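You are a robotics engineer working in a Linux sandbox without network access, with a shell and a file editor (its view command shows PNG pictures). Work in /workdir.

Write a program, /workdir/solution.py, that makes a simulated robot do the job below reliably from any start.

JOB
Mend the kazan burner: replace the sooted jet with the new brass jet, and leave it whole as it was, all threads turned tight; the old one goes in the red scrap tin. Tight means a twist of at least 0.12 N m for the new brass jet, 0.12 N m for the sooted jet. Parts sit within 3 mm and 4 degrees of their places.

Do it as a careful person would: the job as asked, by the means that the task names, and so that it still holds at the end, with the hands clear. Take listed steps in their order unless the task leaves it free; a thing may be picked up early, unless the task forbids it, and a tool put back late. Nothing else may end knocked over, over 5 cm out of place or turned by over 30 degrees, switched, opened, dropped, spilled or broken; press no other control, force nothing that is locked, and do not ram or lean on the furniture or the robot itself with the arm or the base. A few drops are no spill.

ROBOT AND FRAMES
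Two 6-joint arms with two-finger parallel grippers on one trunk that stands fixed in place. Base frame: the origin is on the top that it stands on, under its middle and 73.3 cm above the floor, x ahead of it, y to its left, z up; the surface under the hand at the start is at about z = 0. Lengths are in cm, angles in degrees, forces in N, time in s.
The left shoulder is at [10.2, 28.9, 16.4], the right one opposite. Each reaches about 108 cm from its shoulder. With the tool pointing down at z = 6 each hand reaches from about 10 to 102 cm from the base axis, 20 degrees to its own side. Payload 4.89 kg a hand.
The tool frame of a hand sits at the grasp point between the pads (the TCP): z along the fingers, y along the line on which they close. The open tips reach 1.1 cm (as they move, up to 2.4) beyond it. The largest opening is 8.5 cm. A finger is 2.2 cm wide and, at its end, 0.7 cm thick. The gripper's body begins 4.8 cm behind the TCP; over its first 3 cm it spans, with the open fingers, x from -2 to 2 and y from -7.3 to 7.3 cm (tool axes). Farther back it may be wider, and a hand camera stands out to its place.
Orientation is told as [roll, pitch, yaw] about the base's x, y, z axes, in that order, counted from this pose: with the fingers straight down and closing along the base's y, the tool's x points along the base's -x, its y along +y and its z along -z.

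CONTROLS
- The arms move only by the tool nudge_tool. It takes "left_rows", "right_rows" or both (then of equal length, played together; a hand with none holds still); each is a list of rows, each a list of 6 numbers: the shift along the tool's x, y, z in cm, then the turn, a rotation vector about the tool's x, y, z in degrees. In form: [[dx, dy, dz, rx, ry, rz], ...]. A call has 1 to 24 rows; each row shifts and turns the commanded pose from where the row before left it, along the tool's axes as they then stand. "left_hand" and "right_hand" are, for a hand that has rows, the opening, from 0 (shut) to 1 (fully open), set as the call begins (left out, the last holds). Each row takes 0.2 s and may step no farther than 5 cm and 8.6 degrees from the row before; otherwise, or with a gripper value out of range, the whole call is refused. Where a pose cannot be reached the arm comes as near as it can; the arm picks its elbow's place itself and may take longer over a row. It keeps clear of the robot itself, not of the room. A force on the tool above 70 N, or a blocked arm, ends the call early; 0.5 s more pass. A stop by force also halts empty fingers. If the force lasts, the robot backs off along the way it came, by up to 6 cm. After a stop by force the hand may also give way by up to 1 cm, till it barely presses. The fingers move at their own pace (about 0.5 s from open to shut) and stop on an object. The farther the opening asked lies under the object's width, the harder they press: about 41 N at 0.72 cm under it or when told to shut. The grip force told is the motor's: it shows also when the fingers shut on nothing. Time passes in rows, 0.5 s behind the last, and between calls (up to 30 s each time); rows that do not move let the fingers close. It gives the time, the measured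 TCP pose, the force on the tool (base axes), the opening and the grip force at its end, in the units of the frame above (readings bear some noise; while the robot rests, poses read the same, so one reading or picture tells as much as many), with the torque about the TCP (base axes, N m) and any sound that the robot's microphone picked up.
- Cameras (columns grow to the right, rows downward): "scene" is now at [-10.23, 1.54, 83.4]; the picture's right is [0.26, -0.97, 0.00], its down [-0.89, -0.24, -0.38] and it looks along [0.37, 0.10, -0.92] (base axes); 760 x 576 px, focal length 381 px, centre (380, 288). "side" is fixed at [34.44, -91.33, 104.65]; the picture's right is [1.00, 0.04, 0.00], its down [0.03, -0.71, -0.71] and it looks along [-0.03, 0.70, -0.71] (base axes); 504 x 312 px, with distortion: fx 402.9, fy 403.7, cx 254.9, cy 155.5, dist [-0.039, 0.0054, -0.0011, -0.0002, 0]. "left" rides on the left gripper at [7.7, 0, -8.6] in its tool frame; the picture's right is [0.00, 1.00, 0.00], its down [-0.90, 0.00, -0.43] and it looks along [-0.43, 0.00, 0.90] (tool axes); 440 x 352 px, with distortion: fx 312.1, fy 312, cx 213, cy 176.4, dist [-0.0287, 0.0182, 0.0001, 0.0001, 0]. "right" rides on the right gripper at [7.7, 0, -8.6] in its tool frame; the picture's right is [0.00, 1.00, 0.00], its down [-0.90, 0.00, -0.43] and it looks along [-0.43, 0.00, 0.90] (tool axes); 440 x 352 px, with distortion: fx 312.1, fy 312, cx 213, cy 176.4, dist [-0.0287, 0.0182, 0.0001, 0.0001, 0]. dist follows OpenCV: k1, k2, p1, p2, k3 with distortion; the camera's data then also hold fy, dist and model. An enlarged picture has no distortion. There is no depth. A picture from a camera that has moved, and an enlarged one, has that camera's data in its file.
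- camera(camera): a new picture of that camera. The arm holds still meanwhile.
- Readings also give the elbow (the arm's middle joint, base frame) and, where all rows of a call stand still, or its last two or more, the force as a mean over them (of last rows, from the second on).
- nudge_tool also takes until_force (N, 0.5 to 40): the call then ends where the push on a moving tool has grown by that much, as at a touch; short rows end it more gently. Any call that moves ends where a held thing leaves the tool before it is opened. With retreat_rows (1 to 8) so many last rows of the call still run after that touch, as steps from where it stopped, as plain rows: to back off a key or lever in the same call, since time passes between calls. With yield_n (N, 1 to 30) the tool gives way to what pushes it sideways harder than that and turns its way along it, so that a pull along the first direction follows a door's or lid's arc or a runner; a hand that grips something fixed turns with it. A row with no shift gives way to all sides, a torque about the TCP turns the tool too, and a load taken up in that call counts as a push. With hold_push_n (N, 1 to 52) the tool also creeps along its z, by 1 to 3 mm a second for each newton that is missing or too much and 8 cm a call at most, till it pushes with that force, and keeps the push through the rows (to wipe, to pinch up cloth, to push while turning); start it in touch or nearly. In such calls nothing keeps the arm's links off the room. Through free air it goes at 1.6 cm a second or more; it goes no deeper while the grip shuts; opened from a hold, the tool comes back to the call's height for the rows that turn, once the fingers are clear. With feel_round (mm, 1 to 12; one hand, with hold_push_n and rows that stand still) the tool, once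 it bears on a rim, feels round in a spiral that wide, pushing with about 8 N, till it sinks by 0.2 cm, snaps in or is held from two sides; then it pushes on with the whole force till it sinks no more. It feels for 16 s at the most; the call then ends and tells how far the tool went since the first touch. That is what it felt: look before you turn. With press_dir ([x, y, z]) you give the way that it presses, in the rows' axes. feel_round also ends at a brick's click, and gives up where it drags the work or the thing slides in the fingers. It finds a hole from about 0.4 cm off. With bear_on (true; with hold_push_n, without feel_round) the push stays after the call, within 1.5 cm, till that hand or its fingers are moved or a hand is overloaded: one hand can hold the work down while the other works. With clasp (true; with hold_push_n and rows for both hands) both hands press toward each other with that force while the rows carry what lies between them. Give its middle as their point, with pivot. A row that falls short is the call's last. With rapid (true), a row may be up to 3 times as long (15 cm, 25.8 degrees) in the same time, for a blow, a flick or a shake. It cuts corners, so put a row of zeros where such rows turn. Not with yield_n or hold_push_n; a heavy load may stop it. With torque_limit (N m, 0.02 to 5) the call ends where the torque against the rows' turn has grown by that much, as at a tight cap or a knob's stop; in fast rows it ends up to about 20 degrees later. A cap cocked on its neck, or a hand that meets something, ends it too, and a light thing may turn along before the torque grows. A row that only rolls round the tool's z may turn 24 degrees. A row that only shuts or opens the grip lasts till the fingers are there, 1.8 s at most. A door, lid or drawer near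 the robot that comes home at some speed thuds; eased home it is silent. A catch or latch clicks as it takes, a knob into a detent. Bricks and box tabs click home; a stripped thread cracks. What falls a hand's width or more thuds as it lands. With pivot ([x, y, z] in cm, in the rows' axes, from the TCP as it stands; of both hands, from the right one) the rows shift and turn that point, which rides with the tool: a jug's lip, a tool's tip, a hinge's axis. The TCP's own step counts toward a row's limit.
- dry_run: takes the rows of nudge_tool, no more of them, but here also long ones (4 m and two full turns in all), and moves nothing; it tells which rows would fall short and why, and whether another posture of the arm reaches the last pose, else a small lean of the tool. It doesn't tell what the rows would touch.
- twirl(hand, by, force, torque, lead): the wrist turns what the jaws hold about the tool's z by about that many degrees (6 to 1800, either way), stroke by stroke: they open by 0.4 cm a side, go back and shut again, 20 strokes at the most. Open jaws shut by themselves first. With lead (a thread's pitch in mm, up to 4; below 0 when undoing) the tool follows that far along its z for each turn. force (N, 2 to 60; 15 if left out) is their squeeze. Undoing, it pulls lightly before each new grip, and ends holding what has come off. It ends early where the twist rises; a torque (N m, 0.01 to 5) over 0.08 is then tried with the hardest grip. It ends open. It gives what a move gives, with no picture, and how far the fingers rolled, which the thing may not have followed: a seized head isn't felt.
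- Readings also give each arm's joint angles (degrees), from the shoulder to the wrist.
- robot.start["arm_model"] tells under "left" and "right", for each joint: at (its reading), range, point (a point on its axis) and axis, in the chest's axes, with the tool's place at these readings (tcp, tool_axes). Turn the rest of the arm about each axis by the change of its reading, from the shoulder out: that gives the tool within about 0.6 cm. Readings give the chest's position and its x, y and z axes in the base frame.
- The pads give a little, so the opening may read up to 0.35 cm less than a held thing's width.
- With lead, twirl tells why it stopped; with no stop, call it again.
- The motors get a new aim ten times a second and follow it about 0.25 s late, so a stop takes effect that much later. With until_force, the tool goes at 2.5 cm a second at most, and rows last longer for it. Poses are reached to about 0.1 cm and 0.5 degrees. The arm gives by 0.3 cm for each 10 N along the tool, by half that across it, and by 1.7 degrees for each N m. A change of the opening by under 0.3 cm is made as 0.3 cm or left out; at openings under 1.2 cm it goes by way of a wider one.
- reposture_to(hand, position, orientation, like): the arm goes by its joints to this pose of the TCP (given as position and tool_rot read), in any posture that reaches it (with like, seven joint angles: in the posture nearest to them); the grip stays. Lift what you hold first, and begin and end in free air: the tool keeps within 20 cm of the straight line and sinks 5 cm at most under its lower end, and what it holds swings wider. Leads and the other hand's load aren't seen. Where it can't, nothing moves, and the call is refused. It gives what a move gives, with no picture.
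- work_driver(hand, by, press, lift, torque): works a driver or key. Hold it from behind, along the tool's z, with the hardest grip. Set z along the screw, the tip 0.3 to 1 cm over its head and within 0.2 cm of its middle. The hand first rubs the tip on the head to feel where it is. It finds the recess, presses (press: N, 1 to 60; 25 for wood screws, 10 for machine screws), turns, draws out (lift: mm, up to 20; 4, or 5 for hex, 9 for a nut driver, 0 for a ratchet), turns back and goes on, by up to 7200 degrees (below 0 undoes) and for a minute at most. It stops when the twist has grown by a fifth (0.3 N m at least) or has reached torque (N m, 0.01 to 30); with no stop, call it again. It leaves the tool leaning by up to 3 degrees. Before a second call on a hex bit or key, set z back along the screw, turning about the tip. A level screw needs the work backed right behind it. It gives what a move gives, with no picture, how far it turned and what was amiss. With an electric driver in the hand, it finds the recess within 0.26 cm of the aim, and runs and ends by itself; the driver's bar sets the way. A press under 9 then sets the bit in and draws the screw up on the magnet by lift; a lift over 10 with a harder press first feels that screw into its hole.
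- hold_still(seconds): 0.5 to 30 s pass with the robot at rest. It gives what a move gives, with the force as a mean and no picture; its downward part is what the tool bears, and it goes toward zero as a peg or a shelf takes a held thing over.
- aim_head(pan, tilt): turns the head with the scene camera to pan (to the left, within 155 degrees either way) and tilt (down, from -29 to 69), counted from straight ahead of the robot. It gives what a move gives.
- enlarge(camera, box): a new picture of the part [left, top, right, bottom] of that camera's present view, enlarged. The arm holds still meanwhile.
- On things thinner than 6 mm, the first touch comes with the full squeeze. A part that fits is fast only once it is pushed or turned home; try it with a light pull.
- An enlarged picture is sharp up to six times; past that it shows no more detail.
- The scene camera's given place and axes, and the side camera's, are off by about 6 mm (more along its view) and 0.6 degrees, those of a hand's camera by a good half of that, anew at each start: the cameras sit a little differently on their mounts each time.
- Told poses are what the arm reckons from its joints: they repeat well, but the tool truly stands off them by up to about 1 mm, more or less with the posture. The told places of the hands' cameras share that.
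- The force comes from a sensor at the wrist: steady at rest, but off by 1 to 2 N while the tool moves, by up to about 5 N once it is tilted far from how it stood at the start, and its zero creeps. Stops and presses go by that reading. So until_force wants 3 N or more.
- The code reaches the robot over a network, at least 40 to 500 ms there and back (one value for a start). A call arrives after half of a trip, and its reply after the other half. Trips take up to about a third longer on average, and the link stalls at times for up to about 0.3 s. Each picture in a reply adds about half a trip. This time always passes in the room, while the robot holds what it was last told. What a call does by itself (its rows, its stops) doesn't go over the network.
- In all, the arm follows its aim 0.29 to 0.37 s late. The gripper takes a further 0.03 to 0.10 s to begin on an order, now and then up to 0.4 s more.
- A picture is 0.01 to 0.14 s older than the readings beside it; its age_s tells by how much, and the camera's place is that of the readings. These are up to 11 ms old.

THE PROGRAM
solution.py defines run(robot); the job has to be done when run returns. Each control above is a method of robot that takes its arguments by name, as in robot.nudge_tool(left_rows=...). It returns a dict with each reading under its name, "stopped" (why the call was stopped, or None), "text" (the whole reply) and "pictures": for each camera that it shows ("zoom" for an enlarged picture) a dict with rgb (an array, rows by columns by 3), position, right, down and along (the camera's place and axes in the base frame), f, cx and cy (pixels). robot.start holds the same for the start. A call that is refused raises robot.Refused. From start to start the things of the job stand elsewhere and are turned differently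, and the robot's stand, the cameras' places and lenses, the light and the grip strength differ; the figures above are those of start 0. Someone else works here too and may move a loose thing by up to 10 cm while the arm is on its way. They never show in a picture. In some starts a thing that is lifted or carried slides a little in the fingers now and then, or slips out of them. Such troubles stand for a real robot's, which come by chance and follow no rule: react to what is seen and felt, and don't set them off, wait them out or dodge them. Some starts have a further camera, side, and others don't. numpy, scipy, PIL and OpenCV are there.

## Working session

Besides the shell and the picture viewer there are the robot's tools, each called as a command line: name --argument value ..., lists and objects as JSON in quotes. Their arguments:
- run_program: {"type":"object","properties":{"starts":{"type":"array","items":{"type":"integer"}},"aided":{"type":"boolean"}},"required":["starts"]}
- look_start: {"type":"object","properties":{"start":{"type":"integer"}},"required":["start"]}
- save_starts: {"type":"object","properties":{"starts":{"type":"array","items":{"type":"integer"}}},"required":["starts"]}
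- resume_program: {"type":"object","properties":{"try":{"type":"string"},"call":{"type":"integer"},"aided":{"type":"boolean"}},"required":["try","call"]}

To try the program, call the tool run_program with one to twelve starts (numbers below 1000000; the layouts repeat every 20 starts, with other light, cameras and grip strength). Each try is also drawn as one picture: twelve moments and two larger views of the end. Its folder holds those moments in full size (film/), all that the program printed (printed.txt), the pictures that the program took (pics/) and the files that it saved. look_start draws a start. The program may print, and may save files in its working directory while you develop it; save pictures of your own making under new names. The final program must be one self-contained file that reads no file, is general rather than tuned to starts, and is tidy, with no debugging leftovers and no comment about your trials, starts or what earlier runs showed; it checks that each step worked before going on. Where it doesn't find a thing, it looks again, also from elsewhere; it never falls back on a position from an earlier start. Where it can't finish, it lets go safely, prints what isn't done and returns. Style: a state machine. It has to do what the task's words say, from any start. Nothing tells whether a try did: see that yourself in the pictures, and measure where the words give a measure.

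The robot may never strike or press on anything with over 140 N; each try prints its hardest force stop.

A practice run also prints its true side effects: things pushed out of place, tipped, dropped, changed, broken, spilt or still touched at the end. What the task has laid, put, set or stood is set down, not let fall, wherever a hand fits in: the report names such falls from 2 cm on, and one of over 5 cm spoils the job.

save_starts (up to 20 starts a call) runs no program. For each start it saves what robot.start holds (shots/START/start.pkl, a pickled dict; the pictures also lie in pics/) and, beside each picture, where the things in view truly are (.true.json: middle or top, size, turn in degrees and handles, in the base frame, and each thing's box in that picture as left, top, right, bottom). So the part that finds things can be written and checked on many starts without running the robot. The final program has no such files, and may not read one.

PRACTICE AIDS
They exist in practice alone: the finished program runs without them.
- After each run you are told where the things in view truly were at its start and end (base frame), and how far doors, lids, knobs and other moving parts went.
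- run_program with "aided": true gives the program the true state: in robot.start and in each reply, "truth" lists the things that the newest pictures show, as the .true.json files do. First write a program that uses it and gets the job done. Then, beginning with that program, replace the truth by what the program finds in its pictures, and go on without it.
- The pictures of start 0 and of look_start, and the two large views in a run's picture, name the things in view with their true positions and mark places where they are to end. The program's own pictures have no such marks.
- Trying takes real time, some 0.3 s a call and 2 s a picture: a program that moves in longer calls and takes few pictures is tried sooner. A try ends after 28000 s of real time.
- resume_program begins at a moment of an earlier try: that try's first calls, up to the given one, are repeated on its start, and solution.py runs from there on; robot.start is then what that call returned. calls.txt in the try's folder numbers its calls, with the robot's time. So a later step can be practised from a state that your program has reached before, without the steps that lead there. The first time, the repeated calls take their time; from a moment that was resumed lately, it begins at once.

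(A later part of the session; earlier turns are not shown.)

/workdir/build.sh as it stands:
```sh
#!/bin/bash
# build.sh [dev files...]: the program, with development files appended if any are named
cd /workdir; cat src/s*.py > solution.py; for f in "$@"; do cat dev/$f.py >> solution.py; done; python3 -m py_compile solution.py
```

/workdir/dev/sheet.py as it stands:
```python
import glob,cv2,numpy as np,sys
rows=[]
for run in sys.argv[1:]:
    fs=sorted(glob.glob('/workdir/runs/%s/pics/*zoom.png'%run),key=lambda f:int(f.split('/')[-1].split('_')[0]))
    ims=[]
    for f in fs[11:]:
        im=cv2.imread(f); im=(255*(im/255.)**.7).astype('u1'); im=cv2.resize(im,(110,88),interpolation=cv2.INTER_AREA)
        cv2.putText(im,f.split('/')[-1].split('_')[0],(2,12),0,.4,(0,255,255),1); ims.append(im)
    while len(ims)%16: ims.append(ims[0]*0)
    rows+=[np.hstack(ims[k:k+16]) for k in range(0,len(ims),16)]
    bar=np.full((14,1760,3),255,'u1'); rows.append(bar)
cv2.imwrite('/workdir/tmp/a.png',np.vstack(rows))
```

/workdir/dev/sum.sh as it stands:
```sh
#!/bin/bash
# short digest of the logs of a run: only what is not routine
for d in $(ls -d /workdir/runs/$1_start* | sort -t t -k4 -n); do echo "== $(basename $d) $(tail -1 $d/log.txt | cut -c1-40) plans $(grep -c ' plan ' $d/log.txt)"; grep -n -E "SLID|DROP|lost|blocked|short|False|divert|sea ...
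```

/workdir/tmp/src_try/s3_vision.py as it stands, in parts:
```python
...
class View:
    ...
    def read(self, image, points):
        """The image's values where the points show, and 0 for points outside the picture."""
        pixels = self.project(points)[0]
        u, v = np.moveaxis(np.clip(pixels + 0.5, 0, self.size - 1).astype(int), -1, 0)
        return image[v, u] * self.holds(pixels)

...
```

```bash
cd /workdir; dev/sum.sh 065 120 12 | grep -v unreach; sed "s/'047'/'065'/" dev/t17.py > tmp/t17.py; python3 -W ignore -c "
import numpy as np; np.set_printoptions(suppress=True); exec(open('tmp/t17.py').read())" | head -12; for r in runs/065*; do grep "plan .*its seat" $r/log.txt | awk '{print $3 $4}' | sort | uniq -c | awk '$1>1{printf "%s:%s ",$2,$1}'; echo -n "| "; done; echo; grep -h -A4 "stop None" runs/065*/log.txt | sed 's/  */ /g' | cut -c1-120
```

```text
== 065_start312  1400 finish                     its sea plans 14
87: stop lost (36.43 30.78 10.39) l0.2 s-1 w 0.36 F [-0.2 1.3 0. ] Tz 0.01 
92: 958 search burner head its seat cpu8.1 
126: stop lost (13.52 -12.35 8.75) l0.1 s-89 w 0.0 F [0. 0.5 0.4] Tz -0.01 
139: 1272 search support ring its seat cpu6.2 
== 065_start313  1073 finish                     its sea plans 12
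== 065_start315  1202 finish                     its sea plans 14
11: stop lost (26.15 -14.59 4.96) l33.6 s-66 w 0.0 F [-0.7 -0.1 -0.4] Tz -0.05 
16: 164 search new brass jet the table cpu7.4 
== 065_start316  1127 finish                     its sea plans 16
131: stop lost (56.96 31.32 5.79) l0.7 s0 w 0.0 F [-1.4 -1.7 2.3] Tz 0.0 
136: 1045 search support ring its seat cpu6.2 
== 065_start317  1112 finish                     its sea plans 13
== 065_start318  1196 finish                     its sea plans 13
99: stop lost (53.00 39.09 5.20) l0.2 s0 w 0.0 F [-0.9 -0.1 -0.2] Tz 0.0 
104: 967 search flame ring its seat cpu5.4 
== 065_start320  1002 finish                     its sea plans 12
== 065_start325  1438 finish                     its sea plans 16
18: stop lost (38.29 -8.60 6.98) l30.2 s16 w 0.0 F [ 0.8 2. -0.4] Tz -0.03 
23: 243 search new brass jet the table cpu8.2 
125: stop lost (45.23 29.17 12.56) l0.3 s15 w 0.0 F [0. 0.8 0.7] Tz -0.04 
130: 1176 search flame cap its seat cpu5.5 
139: stop lost (60.49 21.30 4.28) l0.5 s-10 w 0.0 F [0.4 1.6 0.2] Tz -0.04 
144: 1271 search flame cap its seat cpu5.3 
== 065_start328  1045 finish                     its sea plans 12
== 065_start330  1283 finish                     its sea plans 15
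27: stop lost (41.16 9.32 18.58) l0.4 s1 w 0.0 F [-0.3 0.5 0.6] Tz -0.03 
32: 291 search support ring the table cpu5.7 
107: stop lost (45.10 6.77 11.20) l0.2 s1 w 0.0 F [0.3 0.6 0.3] Tz 0.01 
112: 975 search burner head its seat cpu7.6 
== 065_start335  1040 finish                     its sea plans 12
== 065_start340  1239 finish                     its sea plans 13
25: stop lost (64.10 51.71 5.64) l0.2 s0 w 0.0 F [ 0.1 -0.5 0. ] Tz -0.01 
30: 291 search support ring the table cpu5.6 
35: stop lost (39.14 55.86 4.39) l0.4 s15 w 0.0 F [-0.4 -0.3 0.4] Tz -0.02 
40: 367 search flame cap the table cpu4.8 
burner head 15 true along/across, seen along/across, r
  mean [ 0.028 -0.024  0.018 -0.017  3.618 17.998] 
  sd   [ 0.055  0.111  0.036  0.122  0.038 88.161]
flame ring 12 true along/across, seen along/across, r
  mean [ 0.032 -0.03  -0.001 -0.045  4.601 37.089] 
  sd   [ 0.051  0.068  0.039  0.079  0.03  94.943]
flame cap 12 true along/across, seen along/across, r
  mean [ -0.004   0.004  -0.006   0.012   3.296 -27.415] 
  sd   [ 0.062  0.037  0.064  0.058  0.038 80.974]
support ring 12 true along/across, seen along/across, r
  mean [  0.017  -0.006   0.023   0.009   6.317 -67.31 ] 
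  sd   [ 0.051  0.052  0.039  0.048  0.049 53.685]
burnerhead:2 supportring:2 | | burnerhead:2 | flamecap:2 supportring:2 | burnerhead:2 | flamering:2 | | flamecap:3 | | burnerhead:3 | burnerhead:2 | burnerhead:2 | 
```

```bash
cd /workdir; ./build.sh; rm -rf tmp/src_065; cp -r src tmp/src_065; cp solution.py tmp/solution_065.py; diff tmp/solution_062.py solution.py; wc -l solution.py; awk 'length>120' solution.py | wc -l; grep -n -i -E "open\(|pickle|truth|trial|debug|_log" solution.py
```

```text
377c377
<     grips(6.35, 2.1, 0.95, 5.45, 1.4, (0, -15, 15), 90),
---
>     grips(6.3, 2.1, 0.95, 5.45, 1.4, (0, -15, 15), 90),
387c387
<     grips(3.37, 0.8, 0.62, 3.88, 1.2),
---
>     grips(3.28, 0.8, 0.62, 3.88, 1.2),
658c658
<         self.walls = cubes[floor, 0].max(0)[:2]
---
>         self.fronts, self.walls = cubes[floor, 0].min(0)[:2], cubes[floor, 0].max(0)[:2]
675a676,679
>     def inland(self, points):
>         """How far places lie from the table's front and sides, where a thing could roll off."""
>         return np.minimum((points[..., :2] - self.fronts).min(-1), self.walls[1] - points[..., 1])
> 
981c985
<     def seated(self, model):
---
>     def seated(self, model, slack):
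985c989
<         return length(off[:2]) < 0.24 and abs(off[2]) < 0.1 and pose.tilt < 1 and abs(twist) < 2.8
---
>         return length(off[:2]) < 0.24 + slack and abs(off[2]) < 0.1 and pose.tilt < 1 and abs(twist) < 2.8
1037c1041
<         self.failed, self.blocked = Counter(), []
---
>         self.failed, self.blocked, self.aims = Counter(), [], defaultdict(lambda: np.zeros(3))
1110c1114,1115
<         Places are dearer where the way to them passes the tin, or climbs over the burner.
---
>         Places are dearer where the way to them passes the tin or climbs over the burner, and for a jet
>         where it could roll off the table.
1112c1117
<         world, radius = self.world, model.shape.radius
---
>         world, radius, rolls = self.world, model.shape.radius, model.shape is JET
1124c1129,1130
<                  8 * step_up(-from_burner, 2 - min(18, length((near - world.base.p)[:2])), 1.5)]
---
>                  (8 + 10 * rolls) * step_up(-from_burner, 2 - min(18, length((near - world.base.p)[:2])), 1.5),
>                  0.7 * rolls * (26 - world.free.inland(places))]
1197a1204,1209
>     def correct_aim(self, model):
>         """Shifts the aim at a part's seat against the miss that was just seen there."""
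>         miss = (self.world.body(model).middle - self.world.base.p) * [1, 1, 0]
>         if length(miss) < 0.6:
>             self.aims[model] = np.clip(self.aims[model] - 0.6 * miss, -0.2, 0.2)
> 
1200c1212
<         seat = self.world.seat(model)
---
>         seat = self.world.seat(model) + self.aims[model]
1497c1509
<         self.thing = self.goal = self.way = self.grip = None
---
>         self.thing = self.goal = self.way = self.grip = self.just_seated = None
1530a1543,1547
>     def in_place(self, part):
>         """Whether a part sits on its seat. Once it was set there often, more of its offset is put down to the eye."""
>         slack = 0.03 * np.clip(self.tries[part, SEAT] - 4, 0, 4)
>         return part in self.world.poses and self.world.seated(part, slack)
> 
1548c1565
<             if not world.seated(part) or part in self.fallen:
---
>             if not self.in_place(part) or part in self.fallen:
1583a1601,1604
>     def comes_free(self):
>         """Whether a light pull lifts the held jet off the stud."""
>         return self.arm.follow([self.arm.tool + Z], 0.25, until_force=12) in (None, LOST)
> 
1642a1664,1666
>         if self.thing is self.just_seated:
>             self.planner.correct_aim(self.thing)
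>             self.just_seated = None
1730,1732c1754,1757
<         if threaded:
<             return self.start_thread if sank and early < 1.1 else self.divert
<         if early > 1.0 and self.count_try('place') % 2:
---
>         if threaded and sank and early < 1.1:
>             return self.start_thread
>         amiss = self.comes_free() if threaded else early > 1.0 and self.count_try('place') % 2
>         if amiss:
1737a1763
>         self.just_seated = self.thing if self.goal == SEAT and not threaded else None
1777c1803
<             if self.arm.follow([self.arm.tool + Z], 0.25, until_force=12) in (None, LOST):
---
>             if self.comes_free():
1823,1824c1849
<         undone += [f'the {part.name} is not in its place' for part in STACK
<                    if world.base and not (part in world.poses and world.seated(part))]
---
>         undone += [f'the {part.name} is not in its place' for part in STACK if world.base and not self.in_place(part)]
1854 solution.py
0
```

run_program --starts '[400,401,402,403,404,405,406,407,408,409]'

```text
start 400: the program ran to its end; ended at 1028 s after 497 calls; force stops 0; side effects: none; picture: runs/066_start400/film.png
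truly, at the start (base frame, cm): burner head middle [37.0, 15.0, 6.9], turned -90.0 degrees; brass flame ring middle [37.0, 15.0, 10.9], turned -90.0 degrees; flame cap middle [37.0, 15.0, 11.8], turned -90.0 degrees; kazan support ring middle [37.0, 15.0, 13.5], turned -90.0 degrees; new brass jet middle [20.9, -0.3, 1.2], turned 26.0 degrees; sooted jet middle [37.0, 15.0, 6.1], turned -90.0 degrees; gorelka scrap top [28.2, -11.5, 0.4], turned 38.0 degrees; leaflet middle [52.6, -19.3, 13.3], turned -105.0 degrees; red scrap tin middle [28.2, -11.5, 1.3], turned 38.0 degrees
truly, at the end (base frame, cm): burner head middle [37.0, 15.1, 6.9], turned -90.0 degrees; brass flame ring middle [37.0, 15.0, 10.9], turned -91.0 degrees; flame cap middle [37.0, 15.0, 11.8], turned -92.0 degrees; kazan support ring middle [37.0, 14.9, 13.5], turned -90.0 degrees; new brass jet middle [37.0, 15.0, 6.1], turned 140.0 degrees; sooted jet middle [28.2, -11.5, 1.9], turned -172.0 degrees; gorelka scrap top [28.2, -11.5, 0.4], turned 38.0 degrees; red scrap tin middle [28.2, -11.5, 1.3], turned 38.0 degrees; leaflet middle [52.6, -19.3, 13.3], turned -105.0 degrees
The burner is whole again with the new jet tight, and the old jet is in the tin.

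start 401: the program ran to its end; ended at 1070 s after 447 calls; force stops 0; side effects: none; picture: runs/066_start401/film.png
truly, at the start (base frame, cm): burner head middle [37.0, 15.0, 6.9], turned -90.0 degrees; brass flame ring middle [37.0, 15.0, 10.9], turned -90.0 degrees; flame cap middle [37.0, 15.0, 11.8], turned -90.0 degrees; kazan support ring middle [37.0, 15.0, 13.5], turned -90.0 degrees; new brass jet middle [25.0, 0.0, 1.2], turned -105.0 degrees; gorelka scrap top [29.0, -15.0, 0.4], turned -90.0 degrees; leaflet middle [60.0, -19.1, 13.3], turned -84.0 degrees
truly, at the end (base frame, cm): burner head middle [37.0, 15.0, 6.9], turned -91.0 degrees; brass flame ring middle [36.9, 14.9, 10.9], turned -95.0 degrees; flame cap middle [37.0, 14.9, 11.8], turned 44.0 degrees; kazan support ring middle [37.0, 15.0, 13.5], turned -90.0 degrees; new brass jet middle [37.0, 15.0, 6.1], turned 138.0 degrees; sooted jet middle [29.1, -15.1, 1.9], turned 88.0 degrees; gorelka scrap top [29.0, -15.0, 0.4], turned -90.0 degrees; red scrap tin middle [29.0, -15.0, 1.3], turned -90.0 degrees; leaflet middle [60.0, -19.1, 13.3], turned -84.0 degrees
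The burner is whole again with the new jet tight, and the old jet is in the tin.

start 402: the program ran to its end; ended at 942 s after 431 calls; force stops 0; side effects: none; picture: runs/066_start402/film.png
truly, at the start (base frame, cm): burner head middle [37.0, 15.0, 6.9], turned -90.0 degrees; brass flame ring middle [37.0, 15.0, 10.9], turned -90.0 degrees; flame cap middle [37.0, 15.0, 11.8], turned -90.0 degrees; kazan support ring middle [37.0, 15.0, 13.5], turned -90.0 degrees; new brass jet middle [27.5, -3.8, 1.2], turned 153.0 degrees; gorelka scrap top [29.0, -15.0, 0.4], turned -90.0 degrees; leaflet middle [65.1, 1.1, 13.3], turned -93.0 degrees; red scrap tin middle [29.0, -15.0, 1.3], turned -90.0 degrees
truly, at the end (base frame, cm): burner head middle [36.9, 14.9, 6.9], turned -89.0 degrees; brass flame ring middle [36.9, 14.9, 10.9], turned -88.0 degrees; flame cap middle [37.0, 14.9, 11.8], turned -89.0 degrees; kazan support ring middle [37.0, 14.9, 13.5], turned -90.0 degrees; new brass jet middle [37.0, 15.0, 6.1], turned -54.0 degrees; sooted jet middle [29.0, -15.1, 1.9], turned -81.0 degrees; gorelka scrap top [29.0, -15.0, 0.4], turned -90.0 degrees; red scrap tin middle [29.0, -15.0, 1.3], turned -90.0 degrees
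The burner is whole again with the new jet tight, and the old jet is in the tin.

start 403: the program ran to its end; ended at 1152 s after 490 calls; force stops 0; side effects: none; picture: runs/066_start403/film.png
truly, at the start (base frame, cm): burner head middle [37.0, 5.0, 6.9], turned -90.0 degrees; brass flame ring middle [37.0, 5.0, 10.9], turned -90.0 degrees; flame cap middle [37.0, 5.0, 11.8], turned -90.0 degrees; kazan support ring middle [37.0, 5.0, 13.5], turned -90.0 degrees; new brass jet middle [24.5, -27.3, 1.2], turned -119.0 degrees; gorelka scrap top [20.4, -3.8, 0.4], turned 74.0 degrees; leaflet middle [62.7, -10.7, 13.3], turned -99.0 degrees
truly, at the end (base frame, cm): burner head middle [37.1, 5.0, 6.9], turned -90.0 degrees; brass flame ring middle [37.1, 5.0, 10.9], turned -91.0 degrees; flame cap middle [37.1, 4.9, 11.8], turned 58.0 degrees; kazan support ring middle [36.9, 4.9, 13.5], turned -90.0 degrees; new brass jet middle [37.0, 5.0, 6.1], turned 169.0 degrees; sooted jet middle [20.4, -3.8, 1.9], turned 90.0 degrees; gorelka scrap top [20.4, -3.8, 0.4], turned 74.0 degrees; red scrap tin middle [20.4, -3.8, 1.3], turned 74.0 degrees
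The burner is whole again with the new jet tight, and the old jet is in the tin.

start 404: the program ran to its end; ended at 1199 s after 535 calls; force stops 0; side effects: none; picture: runs/066_start404/film.png
truly, at the start (base frame, cm): burner head middle [37.0, 5.0, 6.9], turned -90.0 degrees; brass flame ring middle [37.0, 5.0, 10.9], turned -90.0 degrees; flame cap middle [37.0, 5.0, 11.8], turned -90.0 degrees; kazan support ring middle [37.0, 5.0, 13.5], turned -90.0 degrees; new brass jet middle [39.5, -9.8, 1.2], turned 104.0 degrees; gorelka scrap top [20.4, -7.9, 0.4], turned -86.0 degrees; leaflet middle [63.5, -15.4, 13.3], turned -97.0 degrees
truly, at the end (base frame, cm): burner head middle [37.1, 5.0, 6.9], turned -89.0 degrees; brass flame ring middle [37.0, 5.0, 10.9], turned -90.0 degrees; flame cap middle [37.0, 5.0, 11.8], turned -87.0 degrees; kazan support ring middle [37.1, 5.0, 13.5], turned 0.0 degrees; new brass jet middle [37.0, 5.0, 6.1], turned -97.0 degrees; sooted jet middle [20.5, -8.0, 1.9], turned -77.0 degrees; gorelka scrap top [20.4, -7.9, 0.4], turned -86.0 degrees; red scrap tin middle [20.4, -7.9, 1.3], turned -86.0 degrees
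The burner is whole again with the new jet tight, and the old jet is in the tin.

start 405: the program ran to its end; ended at 1094 s after 472 calls; force stops 0; side effects: none; picture: runs/066_start405/film.png
truly, at the start (base frame, cm): burner head middle [37.0, 15.0, 6.9], turned -90.0 degrees; brass flame ring middle [37.0, 15.0, 10.9], turned -90.0 degrees; flame cap middle [37.0, 15.0, 11.8], turned -90.0 degrees; kazan support ring middle [37.0, 15.0, 13.5], turned -90.0 degrees; new brass jet middle [13.4, 4.7, 1.2], turned 82.0 degrees; sooted jet middle [37.0, 15.0, 6.1], turned -90.0 degrees; gorelka scrap top [30.4, -10.1, 0.4], turned 175.0 degrees; leaflet middle [64.3, -15.6, 13.3], turned -85.0 degrees; red scrap tin middle [30.4, -10.1, 1.3], turned 175.0 degrees
truly, at the end (base frame, cm): burner head middle [37.0, 15.0, 6.9], turned -91.0 degrees; brass flame ring middle [37.0, 15.0, 10.9], turned -89.0 degrees; flame cap middle [37.0, 15.0, 11.8], turned -91.0 degrees; kazan support ring middle [36.9, 14.9, 13.5], turned -90.0 degrees; new brass jet middle [37.0, 15.0, 6.1], turned 178.0 degrees; sooted jet middle [30.4, -10.1, 1.9], turned -19.0 degrees; gorelka scrap top [30.4, -10.1, 0.4], turned 175.0 degrees; red scrap tin middle [30.4, -10.1, 1.3], turned 175.0 degrees; leaflet middle [64.3, -15.6, 13.3], turned -85.0 degrees
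The burner is whole again with the new jet tight, and the old jet is in the tin.

start 406: the program ran to its end; ended at 1061 s after 527 calls; force stops 0; side effects: none; picture: runs/066_start406/film.png
truly, at the start (base frame, cm): burner head middle [32.0, 10.0, 6.9], turned -90.0 degrees; brass flame ring middle [32.0, 10.0, 10.9], turned -90.0 degrees; flame cap middle [32.0, 10.0, 11.8], turned -90.0 degrees; kazan support ring middle [32.0, 10.0, 13.5], turned -90.0 degrees; new brass jet middle [30.3, -8.5, 1.2], turned 135.0 degrees; gorelka scrap top [16.0, -14.0, 0.4], turned -15.0 degrees; leaflet middle [59.1, -21.8, 13.3], turned -88.0 degrees
truly, at the end (base frame, cm): burner head middle [32.1, 9.9, 6.9], turned -91.0 degrees; brass flame ring middle [32.0, 9.9, 10.9], turned -86.0 degrees; flame cap middle [32.0, 9.9, 11.8], turned -92.0 degrees; kazan support ring middle [32.0, 10.0, 13.5], turned -90.0 degrees; new brass jet middle [32.0, 10.0, 6.1], turned 17.0 degrees; sooted jet middle [16.0, -14.0, 1.9], turned 149.0 degrees; gorelka scrap top [16.0, -14.0, 0.4], turned -15.0 degrees; red scrap tin middle [16.0, -14.0, 1.3], turned -15.0 degrees
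The burner is whole again with the new jet tight, and the old jet is in the tin.

start 407: the program ran to its end; ended at 1028 s after 479 calls; force stops 0; side effects: none; picture: runs/066_start407/film.png
truly, at the start (base frame, cm): burner head middle [32.0, 10.0, 6.9], turned -90.0 degrees; brass flame ring middle [32.0, 10.0, 10.9], turned -90.0 degrees; flame cap middle [32.0, 10.0, 11.8], turned -90.0 degrees; kazan support ring middle [32.0, 10.0, 13.5], turned -90.0 degrees; new brass jet middle [33.5, -21.9, 1.2], turned -52.0 degrees; gorelka scrap top [30.7, -10.4, 0.4], turned -97.0 degrees; leaflet middle [48.8, -22.5, 13.3], turned -87.0 degrees; red scrap tin middle [30.7, -10.4, 1.3], turned -97.0 degrees
truly, at the end (base frame, cm): burner head middle [32.0, 10.0, 6.9], turned -91.0 degrees; brass flame ring middle [32.0, 10.0, 10.9], turned -89.0 degrees; flame cap middle [32.0, 9.9, 11.8], turned -91.0 degrees; kazan support ring middle [32.0, 10.0, 13.5], turned -90.0 degrees; new brass jet middle [32.0, 10.0, 6.1], turned 139.0 degrees; sooted jet middle [30.8, -10.3, 1.9], turned 118.0 degrees; gorelka scrap top [30.7, -10.4, 0.4], turned -97.0 degrees; red scrap tin middle [30.7, -10.4, 1.3], turned -97.0 degrees; leaflet middle [48.8, -22.5, 13.3], turned -87.0 degrees
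The burner is whole again with the new jet tight, and the old jet is in the tin.

start 408: the program ran to its end; ended at 1102 s after 485 calls; force stops 0; side effects: none; picture: runs/066_start408/film.png
truly, at the start (base frame, cm): burner head middle [37.0, 15.0, 6.9], turned -90.0 degrees; brass flame ring middle [37.0, 15.0, 10.9], turned -90.0 degrees; flame cap middle [37.0, 15.0, 11.8], turned -90.0 degrees; kazan support ring middle [37.0, 15.0, 13.5], turned -90.0 degrees; new brass jet middle [23.5, 10.2, 1.2], turned -19.0 degrees; gorelka scrap top [29.0, -15.0, 0.4], turned -90.0 degrees; leaflet middle [65.4, -3.5, 13.3], turned -90.0 degrees; red scrap tin middle [29.0, -15.0, 1.3], turned -90.0 degrees
truly, at the end (base frame, cm): burner head middle [37.0, 15.0, 6.9], turned -91.0 degrees; brass flame ring middle [36.9, 15.0, 10.9], turned -92.0 degrees; flame cap middle [37.0, 15.0, 11.8], turned -91.0 degrees; kazan support ring middle [36.9, 14.9, 13.5], turned -90.0 degrees; sooted jet middle [29.0, -15.0, 1.9], turned -79.0 degrees; gorelka scrap top [29.0, -15.0, 0.4], turned -90.0 degrees; red scrap tin middle [29.0, -15.0, 1.3], turned -90.0 degrees
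The burner is whole again with the new jet tight, and the old jet is in the tin.

start 409: the program ran to its end; ended at 1106 s after 491 calls; force stops 0; side effects: none; picture: runs/066_start409/film.png
truly, at the start (base frame, cm): burner head middle [32.0, 10.0, 6.9], turned -90.0 degrees; brass flame ring middle [32.0, 10.0, 10.9], turned -90.0 degrees; flame cap middle [32.0, 10.0, 11.8], turned -90.0 degrees; kazan support ring middle [32.0, 10.0, 13.5], turned -90.0 degrees; new brass jet middle [9.5, -3.6, 1.2], turned 35.0 degrees; gorelka scrap top [22.2, -9.8, 0.4], turned 55.0 degrees; leaflet middle [56.6, -15.7, 13.3], turned -86.0 degrees
truly, at the end (base frame, cm): burner head middle [32.1, 10.0, 6.9], turned -91.0 degrees; brass flame ring middle [32.0, 10.0, 10.9], turned -89.0 degrees; flame cap middle [32.0, 10.1, 11.8], turned -89.0 degrees; kazan support ring middle [31.9, 10.0, 13.5], turned -89.0 degrees; new brass jet middle [32.0, 10.0, 6.1], turned -126.0 degrees; sooted jet middle [22.2, -9.7, 1.9], turned 72.0 degrees; gorelka scrap top [22.2, -9.8, 0.4], turned 55.0 degrees; red scrap tin middle [22.2, -9.8, 1.3], turned 55.0 degrees; leaflet middle [56.6, -15.7, 13.3], turned -86.0 degrees
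The burner is whole again with the new jet tight, and the old jet is in the tin.
```

run_program --starts '[410,411,412,413,414,415,416,417,418,419]'

```text
start 410: the program ran to its end; ended at 1498 s after 743 calls; force stops 0; side effects: none; picture: runs/067_start410/film.png
truly, at the start (base frame, cm): burner head middle [32.0, 10.0, 6.9], turned -90.0 degrees; brass flame ring middle [32.0, 10.0, 10.9], turned -90.0 degrees; flame cap middle [32.0, 10.0, 11.8], turned -90.0 degrees; kazan support ring middle [32.0, 10.0, 13.5], turned -90.0 degrees; new brass jet middle [25.1, -1.7, 1.2], turned 84.0 degrees; gorelka scrap top [28.4, -13.1, 0.4], turned -7.0 degrees; leaflet middle [57.0, -22.3, 13.3], turned -86.0 degrees; red scrap tin middle [28.4, -13.1, 1.3], turned -7.0 degrees
truly, at the end (base frame, cm): burner head middle [32.0, 10.0, 6.9], turned -90.0 degrees; brass flame ring middle [32.1, 9.9, 10.9], turned -89.0 degrees; flame cap middle [32.1, 9.8, 11.8], turned -93.0 degrees; kazan support ring middle [32.0, 10.0, 13.5], turned -90.0 degrees; sooted jet middle [28.3, -12.7, 1.9], turned -139.0 degrees; gorelka scrap top [28.4, -13.1, 0.4], turned -7.0 degrees; red scrap tin middle [28.4, -13.1, 1.3], turned -7.0 degrees; leaflet middle [57.0, -22.3, 13.3], turned -86.0 degrees
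The burner is whole again with the new jet tight, and the old jet is in the tin.

start 411: the program ran to its end; ended at 1156 s after 507 calls; force stops 0; side effects: none; picture: runs/067_start411/film.png
truly, at the start (base frame, cm): burner head middle [32.0, 10.0, 6.9], turned -90.0 degrees; brass flame ring middle [32.0, 10.0, 10.9], turned -90.0 degrees; flame cap middle [32.0, 10.0, 11.8], turned -90.0 degrees; kazan support ring middle [32.0, 10.0, 13.5], turned -90.0 degrees; new brass jet middle [13.0, 5.3, 1.2], turned 107.0 degrees; gorelka scrap top [13.7, -10.9, 0.4], turned 93.0 degrees; leaflet middle [54.5, -13.0, 13.3], turned -90.0 degrees
truly, at the end (base frame, cm): burner head middle [32.0, 10.1, 6.9], turned -91.0 degrees; brass flame ring middle [32.0, 10.1, 10.9], turned -91.0 degrees; flame cap middle [32.0, 10.0, 11.8], turned -91.0 degrees; kazan support ring middle [32.0, 10.1, 13.5], turned -90.0 degrees; new brass jet middle [32.0, 10.0, 6.1], turned -164.0 degrees; sooted jet middle [13.7, -10.8, 1.9], turned -137.0 degrees; gorelka scrap top [13.7, -10.9, 0.4], turned 93.0 degrees; red scrap tin middle [13.7, -10.9, 1.3], turned 93.0 degrees
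The burner is whole again with the new jet tight, and the old jet is in the tin.

start 412: the program ran to its end; ended at 708 s after 379 calls; force stops 0; side effects: none; picture: runs/067_start412/film.png
truly, at the start (base frame, cm): burner head middle [32.0, 10.0, 6.9], turned -90.0 degrees; brass flame ring middle [32.0, 10.0, 10.9], turned -90.0 degrees; flame cap middle [32.0, 10.0, 11.8], turned -90.0 degrees; kazan support ring middle [32.0, 10.0, 13.5], turned -90.0 degrees; new brass jet middle [14.1, -11.2, 1.2], turned -139.0 degrees; sooted jet middle [32.0, 10.0, 6.1], turned -90.0 degrees; gorelka scrap top [27.8, -8.6, 0.4], turned 48.0 degrees; leaflet middle [55.9, -7.2, 13.3], turned -99.0 degrees; red scrap tin middle [27.8, -8.6, 1.3], turned 48.0 degrees
truly, at the end (base frame, cm): burner head middle [31.9, 9.9, 6.9], turned -90.0 degrees; brass flame ring middle [31.9, 9.9, 10.9], turned -90.0 degrees; flame cap middle [38.2, 16.2, 7.7], turned -129.0 degrees; kazan support ring middle [30.0, -30.0, 1.7], turned -90.0 degrees; new brass jet middle [14.0, -10.0, 1.5], turned 71.0 degrees; sooted jet middle [32.0, 10.0, 6.1], turned -90.0 degrees; gorelka scrap top [27.8, -8.6, 0.4], turned 48.0 degrees; leaflet middle [55.9, -7.2, 13.3], turned -99.0 degrees
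Stopped (flame cap: no success with "the table"). Not done: the new jet is not tight on the burner; the old jet is not in the tin; the flame cap is not in its place; the support ring is not in its place.

start 413: the program ran to its end; ended at 1112 s after 516 calls; force stops 0; side effects: none; picture: runs/067_start413/film.png
truly, at the start (base frame, cm): burner head middle [37.0, 15.0, 6.9], turned -90.0 degrees; brass flame ring middle [37.0, 15.0, 10.9], turned -90.0 degrees; flame cap middle [37.0, 15.0, 11.8], turned -90.0 degrees; kazan support ring middle [37.0, 15.0, 13.5], turned -90.0 degrees; new brass jet middle [16.4, -6.1, 1.2], turned 37.0 degrees; gorelka scrap top [29.0, -15.0, 0.4], turned -90.0 degrees; leaflet middle [64.6, -20.3, 13.3], turned -90.0 degrees; red scrap tin middle [29.0, -15.0, 1.3], turned -90.0 degrees
truly, at the end (base frame, cm): burner head middle [37.1, 15.0, 6.9], turned -88.0 degrees; brass flame ring middle [37.1, 15.0, 10.9], turned -90.0 degrees; flame cap middle [37.0, 15.0, 11.8], turned -89.0 degrees; kazan support ring middle [37.0, 15.1, 13.5], turned -90.0 degrees; new brass jet middle [37.0, 15.0, 6.1], turned -162.0 degrees; sooted jet middle [29.0, -15.0, 1.9], turned -74.0 degrees; gorelka scrap top [29.0, -15.0, 0.4], turned -90.0 degrees; red scrap tin middle [29.0, -15.0, 1.3], turned -90.0 degrees; leaflet middle [64.6, -20.3, 13.3], turned -90.0 degrees
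The burner is whole again with the new jet tight, and the old jet is in the tin.

start 414: the program ran to its end; ended at 1245 s after 493 calls; force stops 0; side effects: none; picture: runs/067_start414/film.png
truly, at the start (base frame, cm): burner head middle [32.0, 10.0, 6.9], turned -90.0 degrees; brass flame ring middle [32.0, 10.0, 10.9], turned -90.0 degrees; flame cap middle [32.0, 10.0, 11.8], turned -90.0 degrees; kazan support ring middle [32.0, 10.0, 13.5], turned -90.0 degrees; new brass jet middle [25.2, -11.3, 1.2], turned 130.0 degrees; leaflet middle [57.8, -6.3, 13.3], turned -90.0 degrees
truly, at the end (base frame, cm): burner head middle [32.0, 10.0, 6.9], turned -91.0 degrees; brass flame ring middle [31.9, 10.0, 10.9], turned -90.0 degrees; flame cap middle [32.0, 9.9, 11.8], turned -89.0 degrees; kazan support ring middle [32.1, 9.9, 13.5], turned -90.0 degrees; new brass jet middle [32.0, 10.0, 6.1], turned -155.0 degrees; sooted jet middle [13.0, -3.8, 1.9], turned -140.0 degrees; gorelka scrap top [12.9, -4.0, 0.4], turned 88.0 degrees; red scrap tin middle [12.9, -4.0, 1.3], turned 88.0 degrees
The burner is whole again with the new jet tight, and the old jet is in the tin.

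start 415: the program ran to its end; ended at 1111 s after 524 calls; force stops 0; side effects: none; picture: runs/067_start415/film.png
truly, at the start (base frame, cm): burner head middle [32.0, 10.0, 6.9], turned -90.0 degrees; brass flame ring middle [32.0, 10.0, 10.9], turned -90.0 degrees; flame cap middle [32.0, 10.0, 11.8], turned -90.0 degrees; kazan support ring middle [32.0, 10.0, 13.5], turned -90.0 degrees; new brass jet middle [32.0, -8.8, 1.2], turned -96.0 degrees; gorelka scrap top [14.1, -8.9, 0.4], turned -26.0 degrees; leaflet middle [52.8, -5.9, 13.3], turned -90.0 degrees
truly, at the end (base frame, cm): burner head middle [32.0, 10.0, 6.9], turned -91.0 degrees; brass flame ring middle [32.0, 9.9, 10.9], turned -91.0 degrees; flame cap middle [32.1, 10.0, 11.8], turned -90.0 degrees; kazan support ring middle [32.0, 10.0, 13.5], turned -90.0 degrees; new brass jet middle [32.0, 10.0, 6.1], turned -135.0 degrees; sooted jet middle [14.1, -9.0, 1.9], turned 0.0 degrees; gorelka scrap top [14.1, -8.9, 0.4], turned -26.0 degrees; red scrap tin middle [14.1, -8.9, 1.3], turned -26.0 degrees
The burner is whole again with the new jet tight, and the old jet is in the tin.

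start 416: the program ran to its end; ended at 1203 s after 503 calls; force stops 0; side effects: none; picture: runs/067_start416/film.png
truly, at the start (base frame, cm): burner head middle [32.0, 10.0, 6.9], turned -90.0 degrees; brass flame ring middle [32.0, 10.0, 10.9], turned -90.0 degrees; flame cap middle [32.0, 10.0, 11.8], turned -90.0 degrees; kazan support ring middle [32.0, 10.0, 13.5], turned -90.0 degrees; new brass jet middle [14.8, -2.3, 1.2], turned -162.0 degrees; gorelka scrap top [25.3, -6.7, 0.4], turned -35.0 degrees; leaflet middle [57.3, -15.0, 13.3], turned -96.0 degrees; red scrap tin middle [25.3, -6.7, 1.3], turned -35.0 degrees
truly, at the end (base frame, cm): burner head middle [32.1, 10.0, 6.9], turned -91.0 degrees; brass flame ring middle [32.0, 10.0, 10.9], turned -91.0 degrees; flame cap middle [32.1, 10.0, 11.8], turned -93.0 degrees; kazan support ring middle [32.0, 10.0, 13.5], turned -90.0 degrees; new brass jet middle [32.0, 10.0, 6.1], turned -75.0 degrees; sooted jet middle [25.3, -6.6, 1.9], turned -31.0 degrees; gorelka scrap top [25.3, -6.7, 0.4], turned -35.0 degrees; red scrap tin middle [25.3, -6.7, 1.3], turned -35.0 degrees
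The burner is whole again with the new jet tight, and the old jet is in the tin.

start 417: the program ran to its end; ended at 1030 s after 512 calls; force stops 0; side effects: none; picture: runs/067_start417/film.png
truly, at the start (base frame, cm): burner head middle [37.0, 15.0, 6.9], turned -90.0 degrees; brass flame ring middle [37.0, 15.0, 10.9], turned -90.0 degrees; flame cap middle [37.0, 15.0, 11.8], turned -90.0 degrees; kazan support ring middle [37.0, 15.0, 13.5], turned -90.0 degrees; new brass jet middle [19.1, -2.4, 1.2], turned 170.0 degrees; gorelka scrap top [25.5, -12.0, 0.4], turned 76.0 degrees; leaflet middle [64.3, -7.3, 13.3], turned -86.0 degrees; red scrap tin middle [25.5, -12.0, 1.3], turned 76.0 degrees
truly, at the end (base frame, cm): burner head middle [37.0, 15.0, 6.9], turned -89.0 degrees; brass flame ring middle [37.0, 15.0, 10.9], turned -93.0 degrees; flame cap middle [37.1, 15.0, 11.8], turned -90.0 degrees; kazan support ring middle [36.9, 15.1, 13.5], turned -90.0 degrees; new brass jet middle [37.0, 15.0, 6.1], turned -167.0 degrees; sooted jet middle [25.5, -11.9, 1.9], turned 42.0 degrees; gorelka scrap top [25.5, -12.0, 0.4], turned 76.0 degrees; red scrap tin middle [25.5, -12.0, 1.3], turned 76.0 degrees
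The burner is whole again with the new jet tight, and the old jet is in the tin.

start 418: the program ran to its end; ended at 1289 s after 532 calls; force stops 1, the hardest at 70 N; side effects: none; picture: runs/067_start418/film.png
truly, at the start (base frame, cm): burner head middle [37.0, 15.0, 6.9], turned -90.0 degrees; brass flame ring middle [37.0, 15.0, 10.9], turned -90.0 degrees; flame cap middle [37.0, 15.0, 11.8], turned -90.0 degrees; kazan support ring middle [37.0, 15.0, 13.5], turned -90.0 degrees; new brass jet middle [19.5, -10.4, 1.2], turned 177.0 degrees; gorelka scrap top [34.0, -4.0, 0.4], turned -86.0 degrees; leaflet middle [61.0, -0.6, 13.3], turned -99.0 degrees; red scrap tin middle [34.0, -4.0, 1.3], turned -86.0 degrees
truly, at the end (base frame, cm): burner head middle [37.0, 15.0, 6.9], turned -91.0 degrees; brass flame ring middle [37.1, 15.0, 10.9], turned -91.0 degrees; flame cap middle [37.0, 14.9, 11.8], turned -90.0 degrees; kazan support ring middle [37.1, 14.9, 13.5], turned -90.0 degrees; sooted jet middle [34.1, -4.0, 1.9], turned 90.0 degrees; gorelka scrap top [34.0, -4.0, 0.4], turned -86.0 degrees; red scrap tin middle [34.0, -4.0, 1.3], turned -86.0 degrees; leaflet middle [61.0, -0.6, 13.3], turned -99.0 degrees
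The burner is whole again with the new jet tight, and the old jet is in the tin.

start 419: the program ran to its end; ended at 1235 s after 505 calls; force stops 0; side effects: none; picture: runs/067_start419/film.png
truly, at the start (base frame, cm): burner head middle [32.0, 10.0, 6.9], turned -90.0 degrees; flame cap middle [32.0, 10.0, 11.8], turned -90.0 degrees; kazan support ring middle [32.0, 10.0, 13.5], turned -90.0 degrees; new brass jet middle [41.7, -8.4, 1.2], turned -108.0 degrees; gorelka scrap top [12.4, -9.5, 0.4], turned 99.0 degrees; leaflet middle [60.8, -6.9, 13.3], turned -91.0 degrees
truly, at the end (base frame, cm): burner head middle [32.0, 10.0, 6.9], turned -91.0 degrees; flame cap middle [32.0, 10.1, 11.8], turned -90.0 degrees; kazan support ring middle [31.9, 10.0, 13.5], turned -90.0 degrees; new brass jet middle [32.0, 10.0, 6.1], turned -141.0 degrees; sooted jet middle [12.3, -9.5, 1.9], turned -91.0 degrees; gorelka scrap top [12.4, -9.5, 0.4], turned 99.0 degrees; red scrap tin middle [12.4, -9.5, 1.3], turned 99.0 degrees
The burner is whole again with the new jet tight, and the old jet is in the tin.
```

```bash
cd /workdir; ls runs | tail -25; ls runs/067_start412; cat runs/067_start412/printed.txt | tail -20; cmp solution.py tmp/solution_065.py && echo same
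```

```text
065_start325
065_start328
065_start330
065_start335
065_start340
066_start400
066_start401
066_start402
066_start403
066_start404
066_start405
066_start406
066_start407
066_start408
066_start409
067_start410
067_start411
067_start412
067_start413
067_start414
067_start415
067_start416
067_start417
067_start418
067_start419
calls.txt
film
film.png
pics
printed.txt
solution.py
Stopped (flame cap: no success with "the table"). Not done: the new jet is not tight on the burner; the old jet is not in the tin; the flame cap is not in its place; the support ring is not in its place.
same
```

View /workdir/runs/067_start412/film.png

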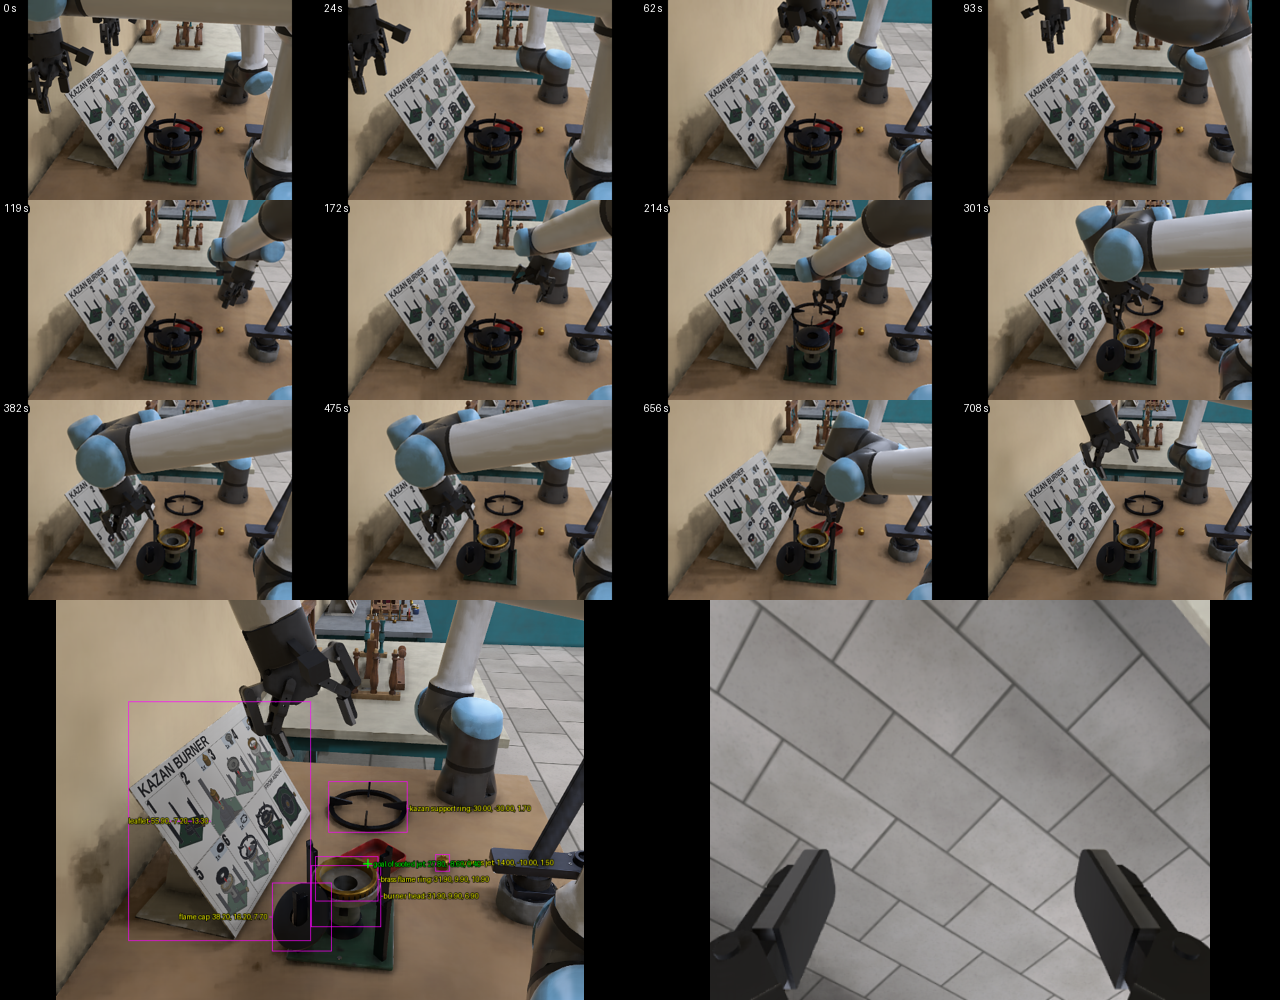

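```bash
cd /workdir; ls runs/067_start412/film; ls runs/067_start412/pics | wc -l; python3 dev/sheet.py 067_start412; wc -l runs/067_start412/calls.txt; tail -120 runs/067_start412/calls.txt | cut -c1-160
```

```text
00_0s.png
01_24s.png
02_62s.png
03_93s.png
04_119s.png
05_172s.png
06_214s.png
07_301s.png
08_382s.png
09_475s.png
10_656s.png
11_708s.png
168
379 runs/067_start412/calls.txt
260 482.1 s nudge_tool
261 483.4 s nudge_tool
262 483.6 s enlarge
263 484.1 s dry_run
264 486.8 s nudge_tool
265 488.0 s nudge_tool
266 488.3 s enlarge
267 496.6 s dry_run
268 499.7 s nudge_tool
269 500.9 s nudge_tool
270 501.2 s enlarge
271 501.7 s dry_run
272 505.0 s nudge_tool
273 506.2 s nudge_tool
274 506.5 s enlarge
275 509.4 s dry_run
276 512.2 s nudge_tool
277 513.5 s nudge_tool
278 513.8 s enlarge
279 514.3 s dry_run
280 517.0 s nudge_tool
281 518.2 s nudge_tool
282 518.5 s enlarge
283 527.6 s dry_run
284 530.7 s nudge_tool
285 532.0 s nudge_tool
286 532.2 s enlarge
287 532.7 s dry_run
288 535.9 s nudge_tool
289 537.2 s nudge_tool
290 537.5 s enlarge
291 540.4 s dry_run
292 543.2 s nudge_tool
293 544.5 s nudge_tool
294 544.8 s enlarge
295 545.3 s dry_run
296 547.9 s nudge_tool
297 549.1 s nudge_tool
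298 549.4 s enlarge
299 558.3 s dry_run
300 561.1 s nudge_tool
301 562.4 s nudge_tool
302 562.7 s enlarge
303 563.2 s dry_run
304 566.5 s nudge_tool
305 567.8 s nudge_tool
306 568.0 s enlarge
307 571.0 s dry_run
308 573.9 s nudge_tool
309 575.2 s nudge_tool
310 575.5 s enlarge
311 575.9 s dry_run
312 578.6 s nudge_tool
313 579.9 s nudge_tool
314 580.2 s enlarge
315 589.0 s dry_run
316 592.1 s nudge_tool
317 593.3 s nudge_tool
318 593.6 s enlarge
319 594.1 s dry_run
320 597.4 s nudge_tool
321 598.6 s nudge_tool
322 598.9 s enlarge
323 601.6 s dry_run
324 604.5 s nudge_tool
325 605.7 s nudge_tool
326 606.0 s enlarge
327 606.4 s dry_run
328 609.1 s nudge_tool
329 610.4 s nudge_tool
330 610.6 s enlarge
331 619.6 s dry_run
332 622.7 s nudge_tool
333 624.0 s nudge_tool
334 624.3 s enlarge
335 624.8 s dry_run
336 628.0 s nudge_tool
337 629.3 s nudge_tool
338 629.5 s enlarge
339 632.5 s dry_run
340 635.3 s nudge_tool
341 636.6 s nudge_tool
342 636.9 s enlarge
343 637.3 s dry_run
344 639.9 s nudge_tool
345 641.2 s nudge_tool
346 641.5 s enlarge
347 650.5 s dry_run
348 653.6 s nudge_tool
349 654.9 s nudge_tool
350 655.1 s enlarge
351 655.6 s dry_run
352 658.9 s nudge_tool
353 660.1 s nudge_tool
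354 660.4 s enlarge
355 663.2 s dry_run
356 666.1 s nudge_tool
357 667.3 s nudge_tool
358 667.6 s enlarge
359 668.1 s dry_run
360 670.7 s nudge_tool
361 672.0 s nudge_tool
362 672.2 s enlarge
363 680.5 s dry_run
364 683.4 s nudge_tool
365 684.6 s nudge_tool
366 684.9 s enlarge
367 685.4 s dry_run
368 688.6 s nudge_tool
369 689.9 s nudge_tool
370 690.2 s enlarge
371 693.0 s dry_run
372 695.8 s nudge_tool
373 697.1 s nudge_tool
374 697.4 s enlarge
375 697.9 s dry_run
376 700.5 s nudge_tool
377 701.8 s nudge_tool
378 702.1 s enlarge
379 707.9 s nudge_tool
```

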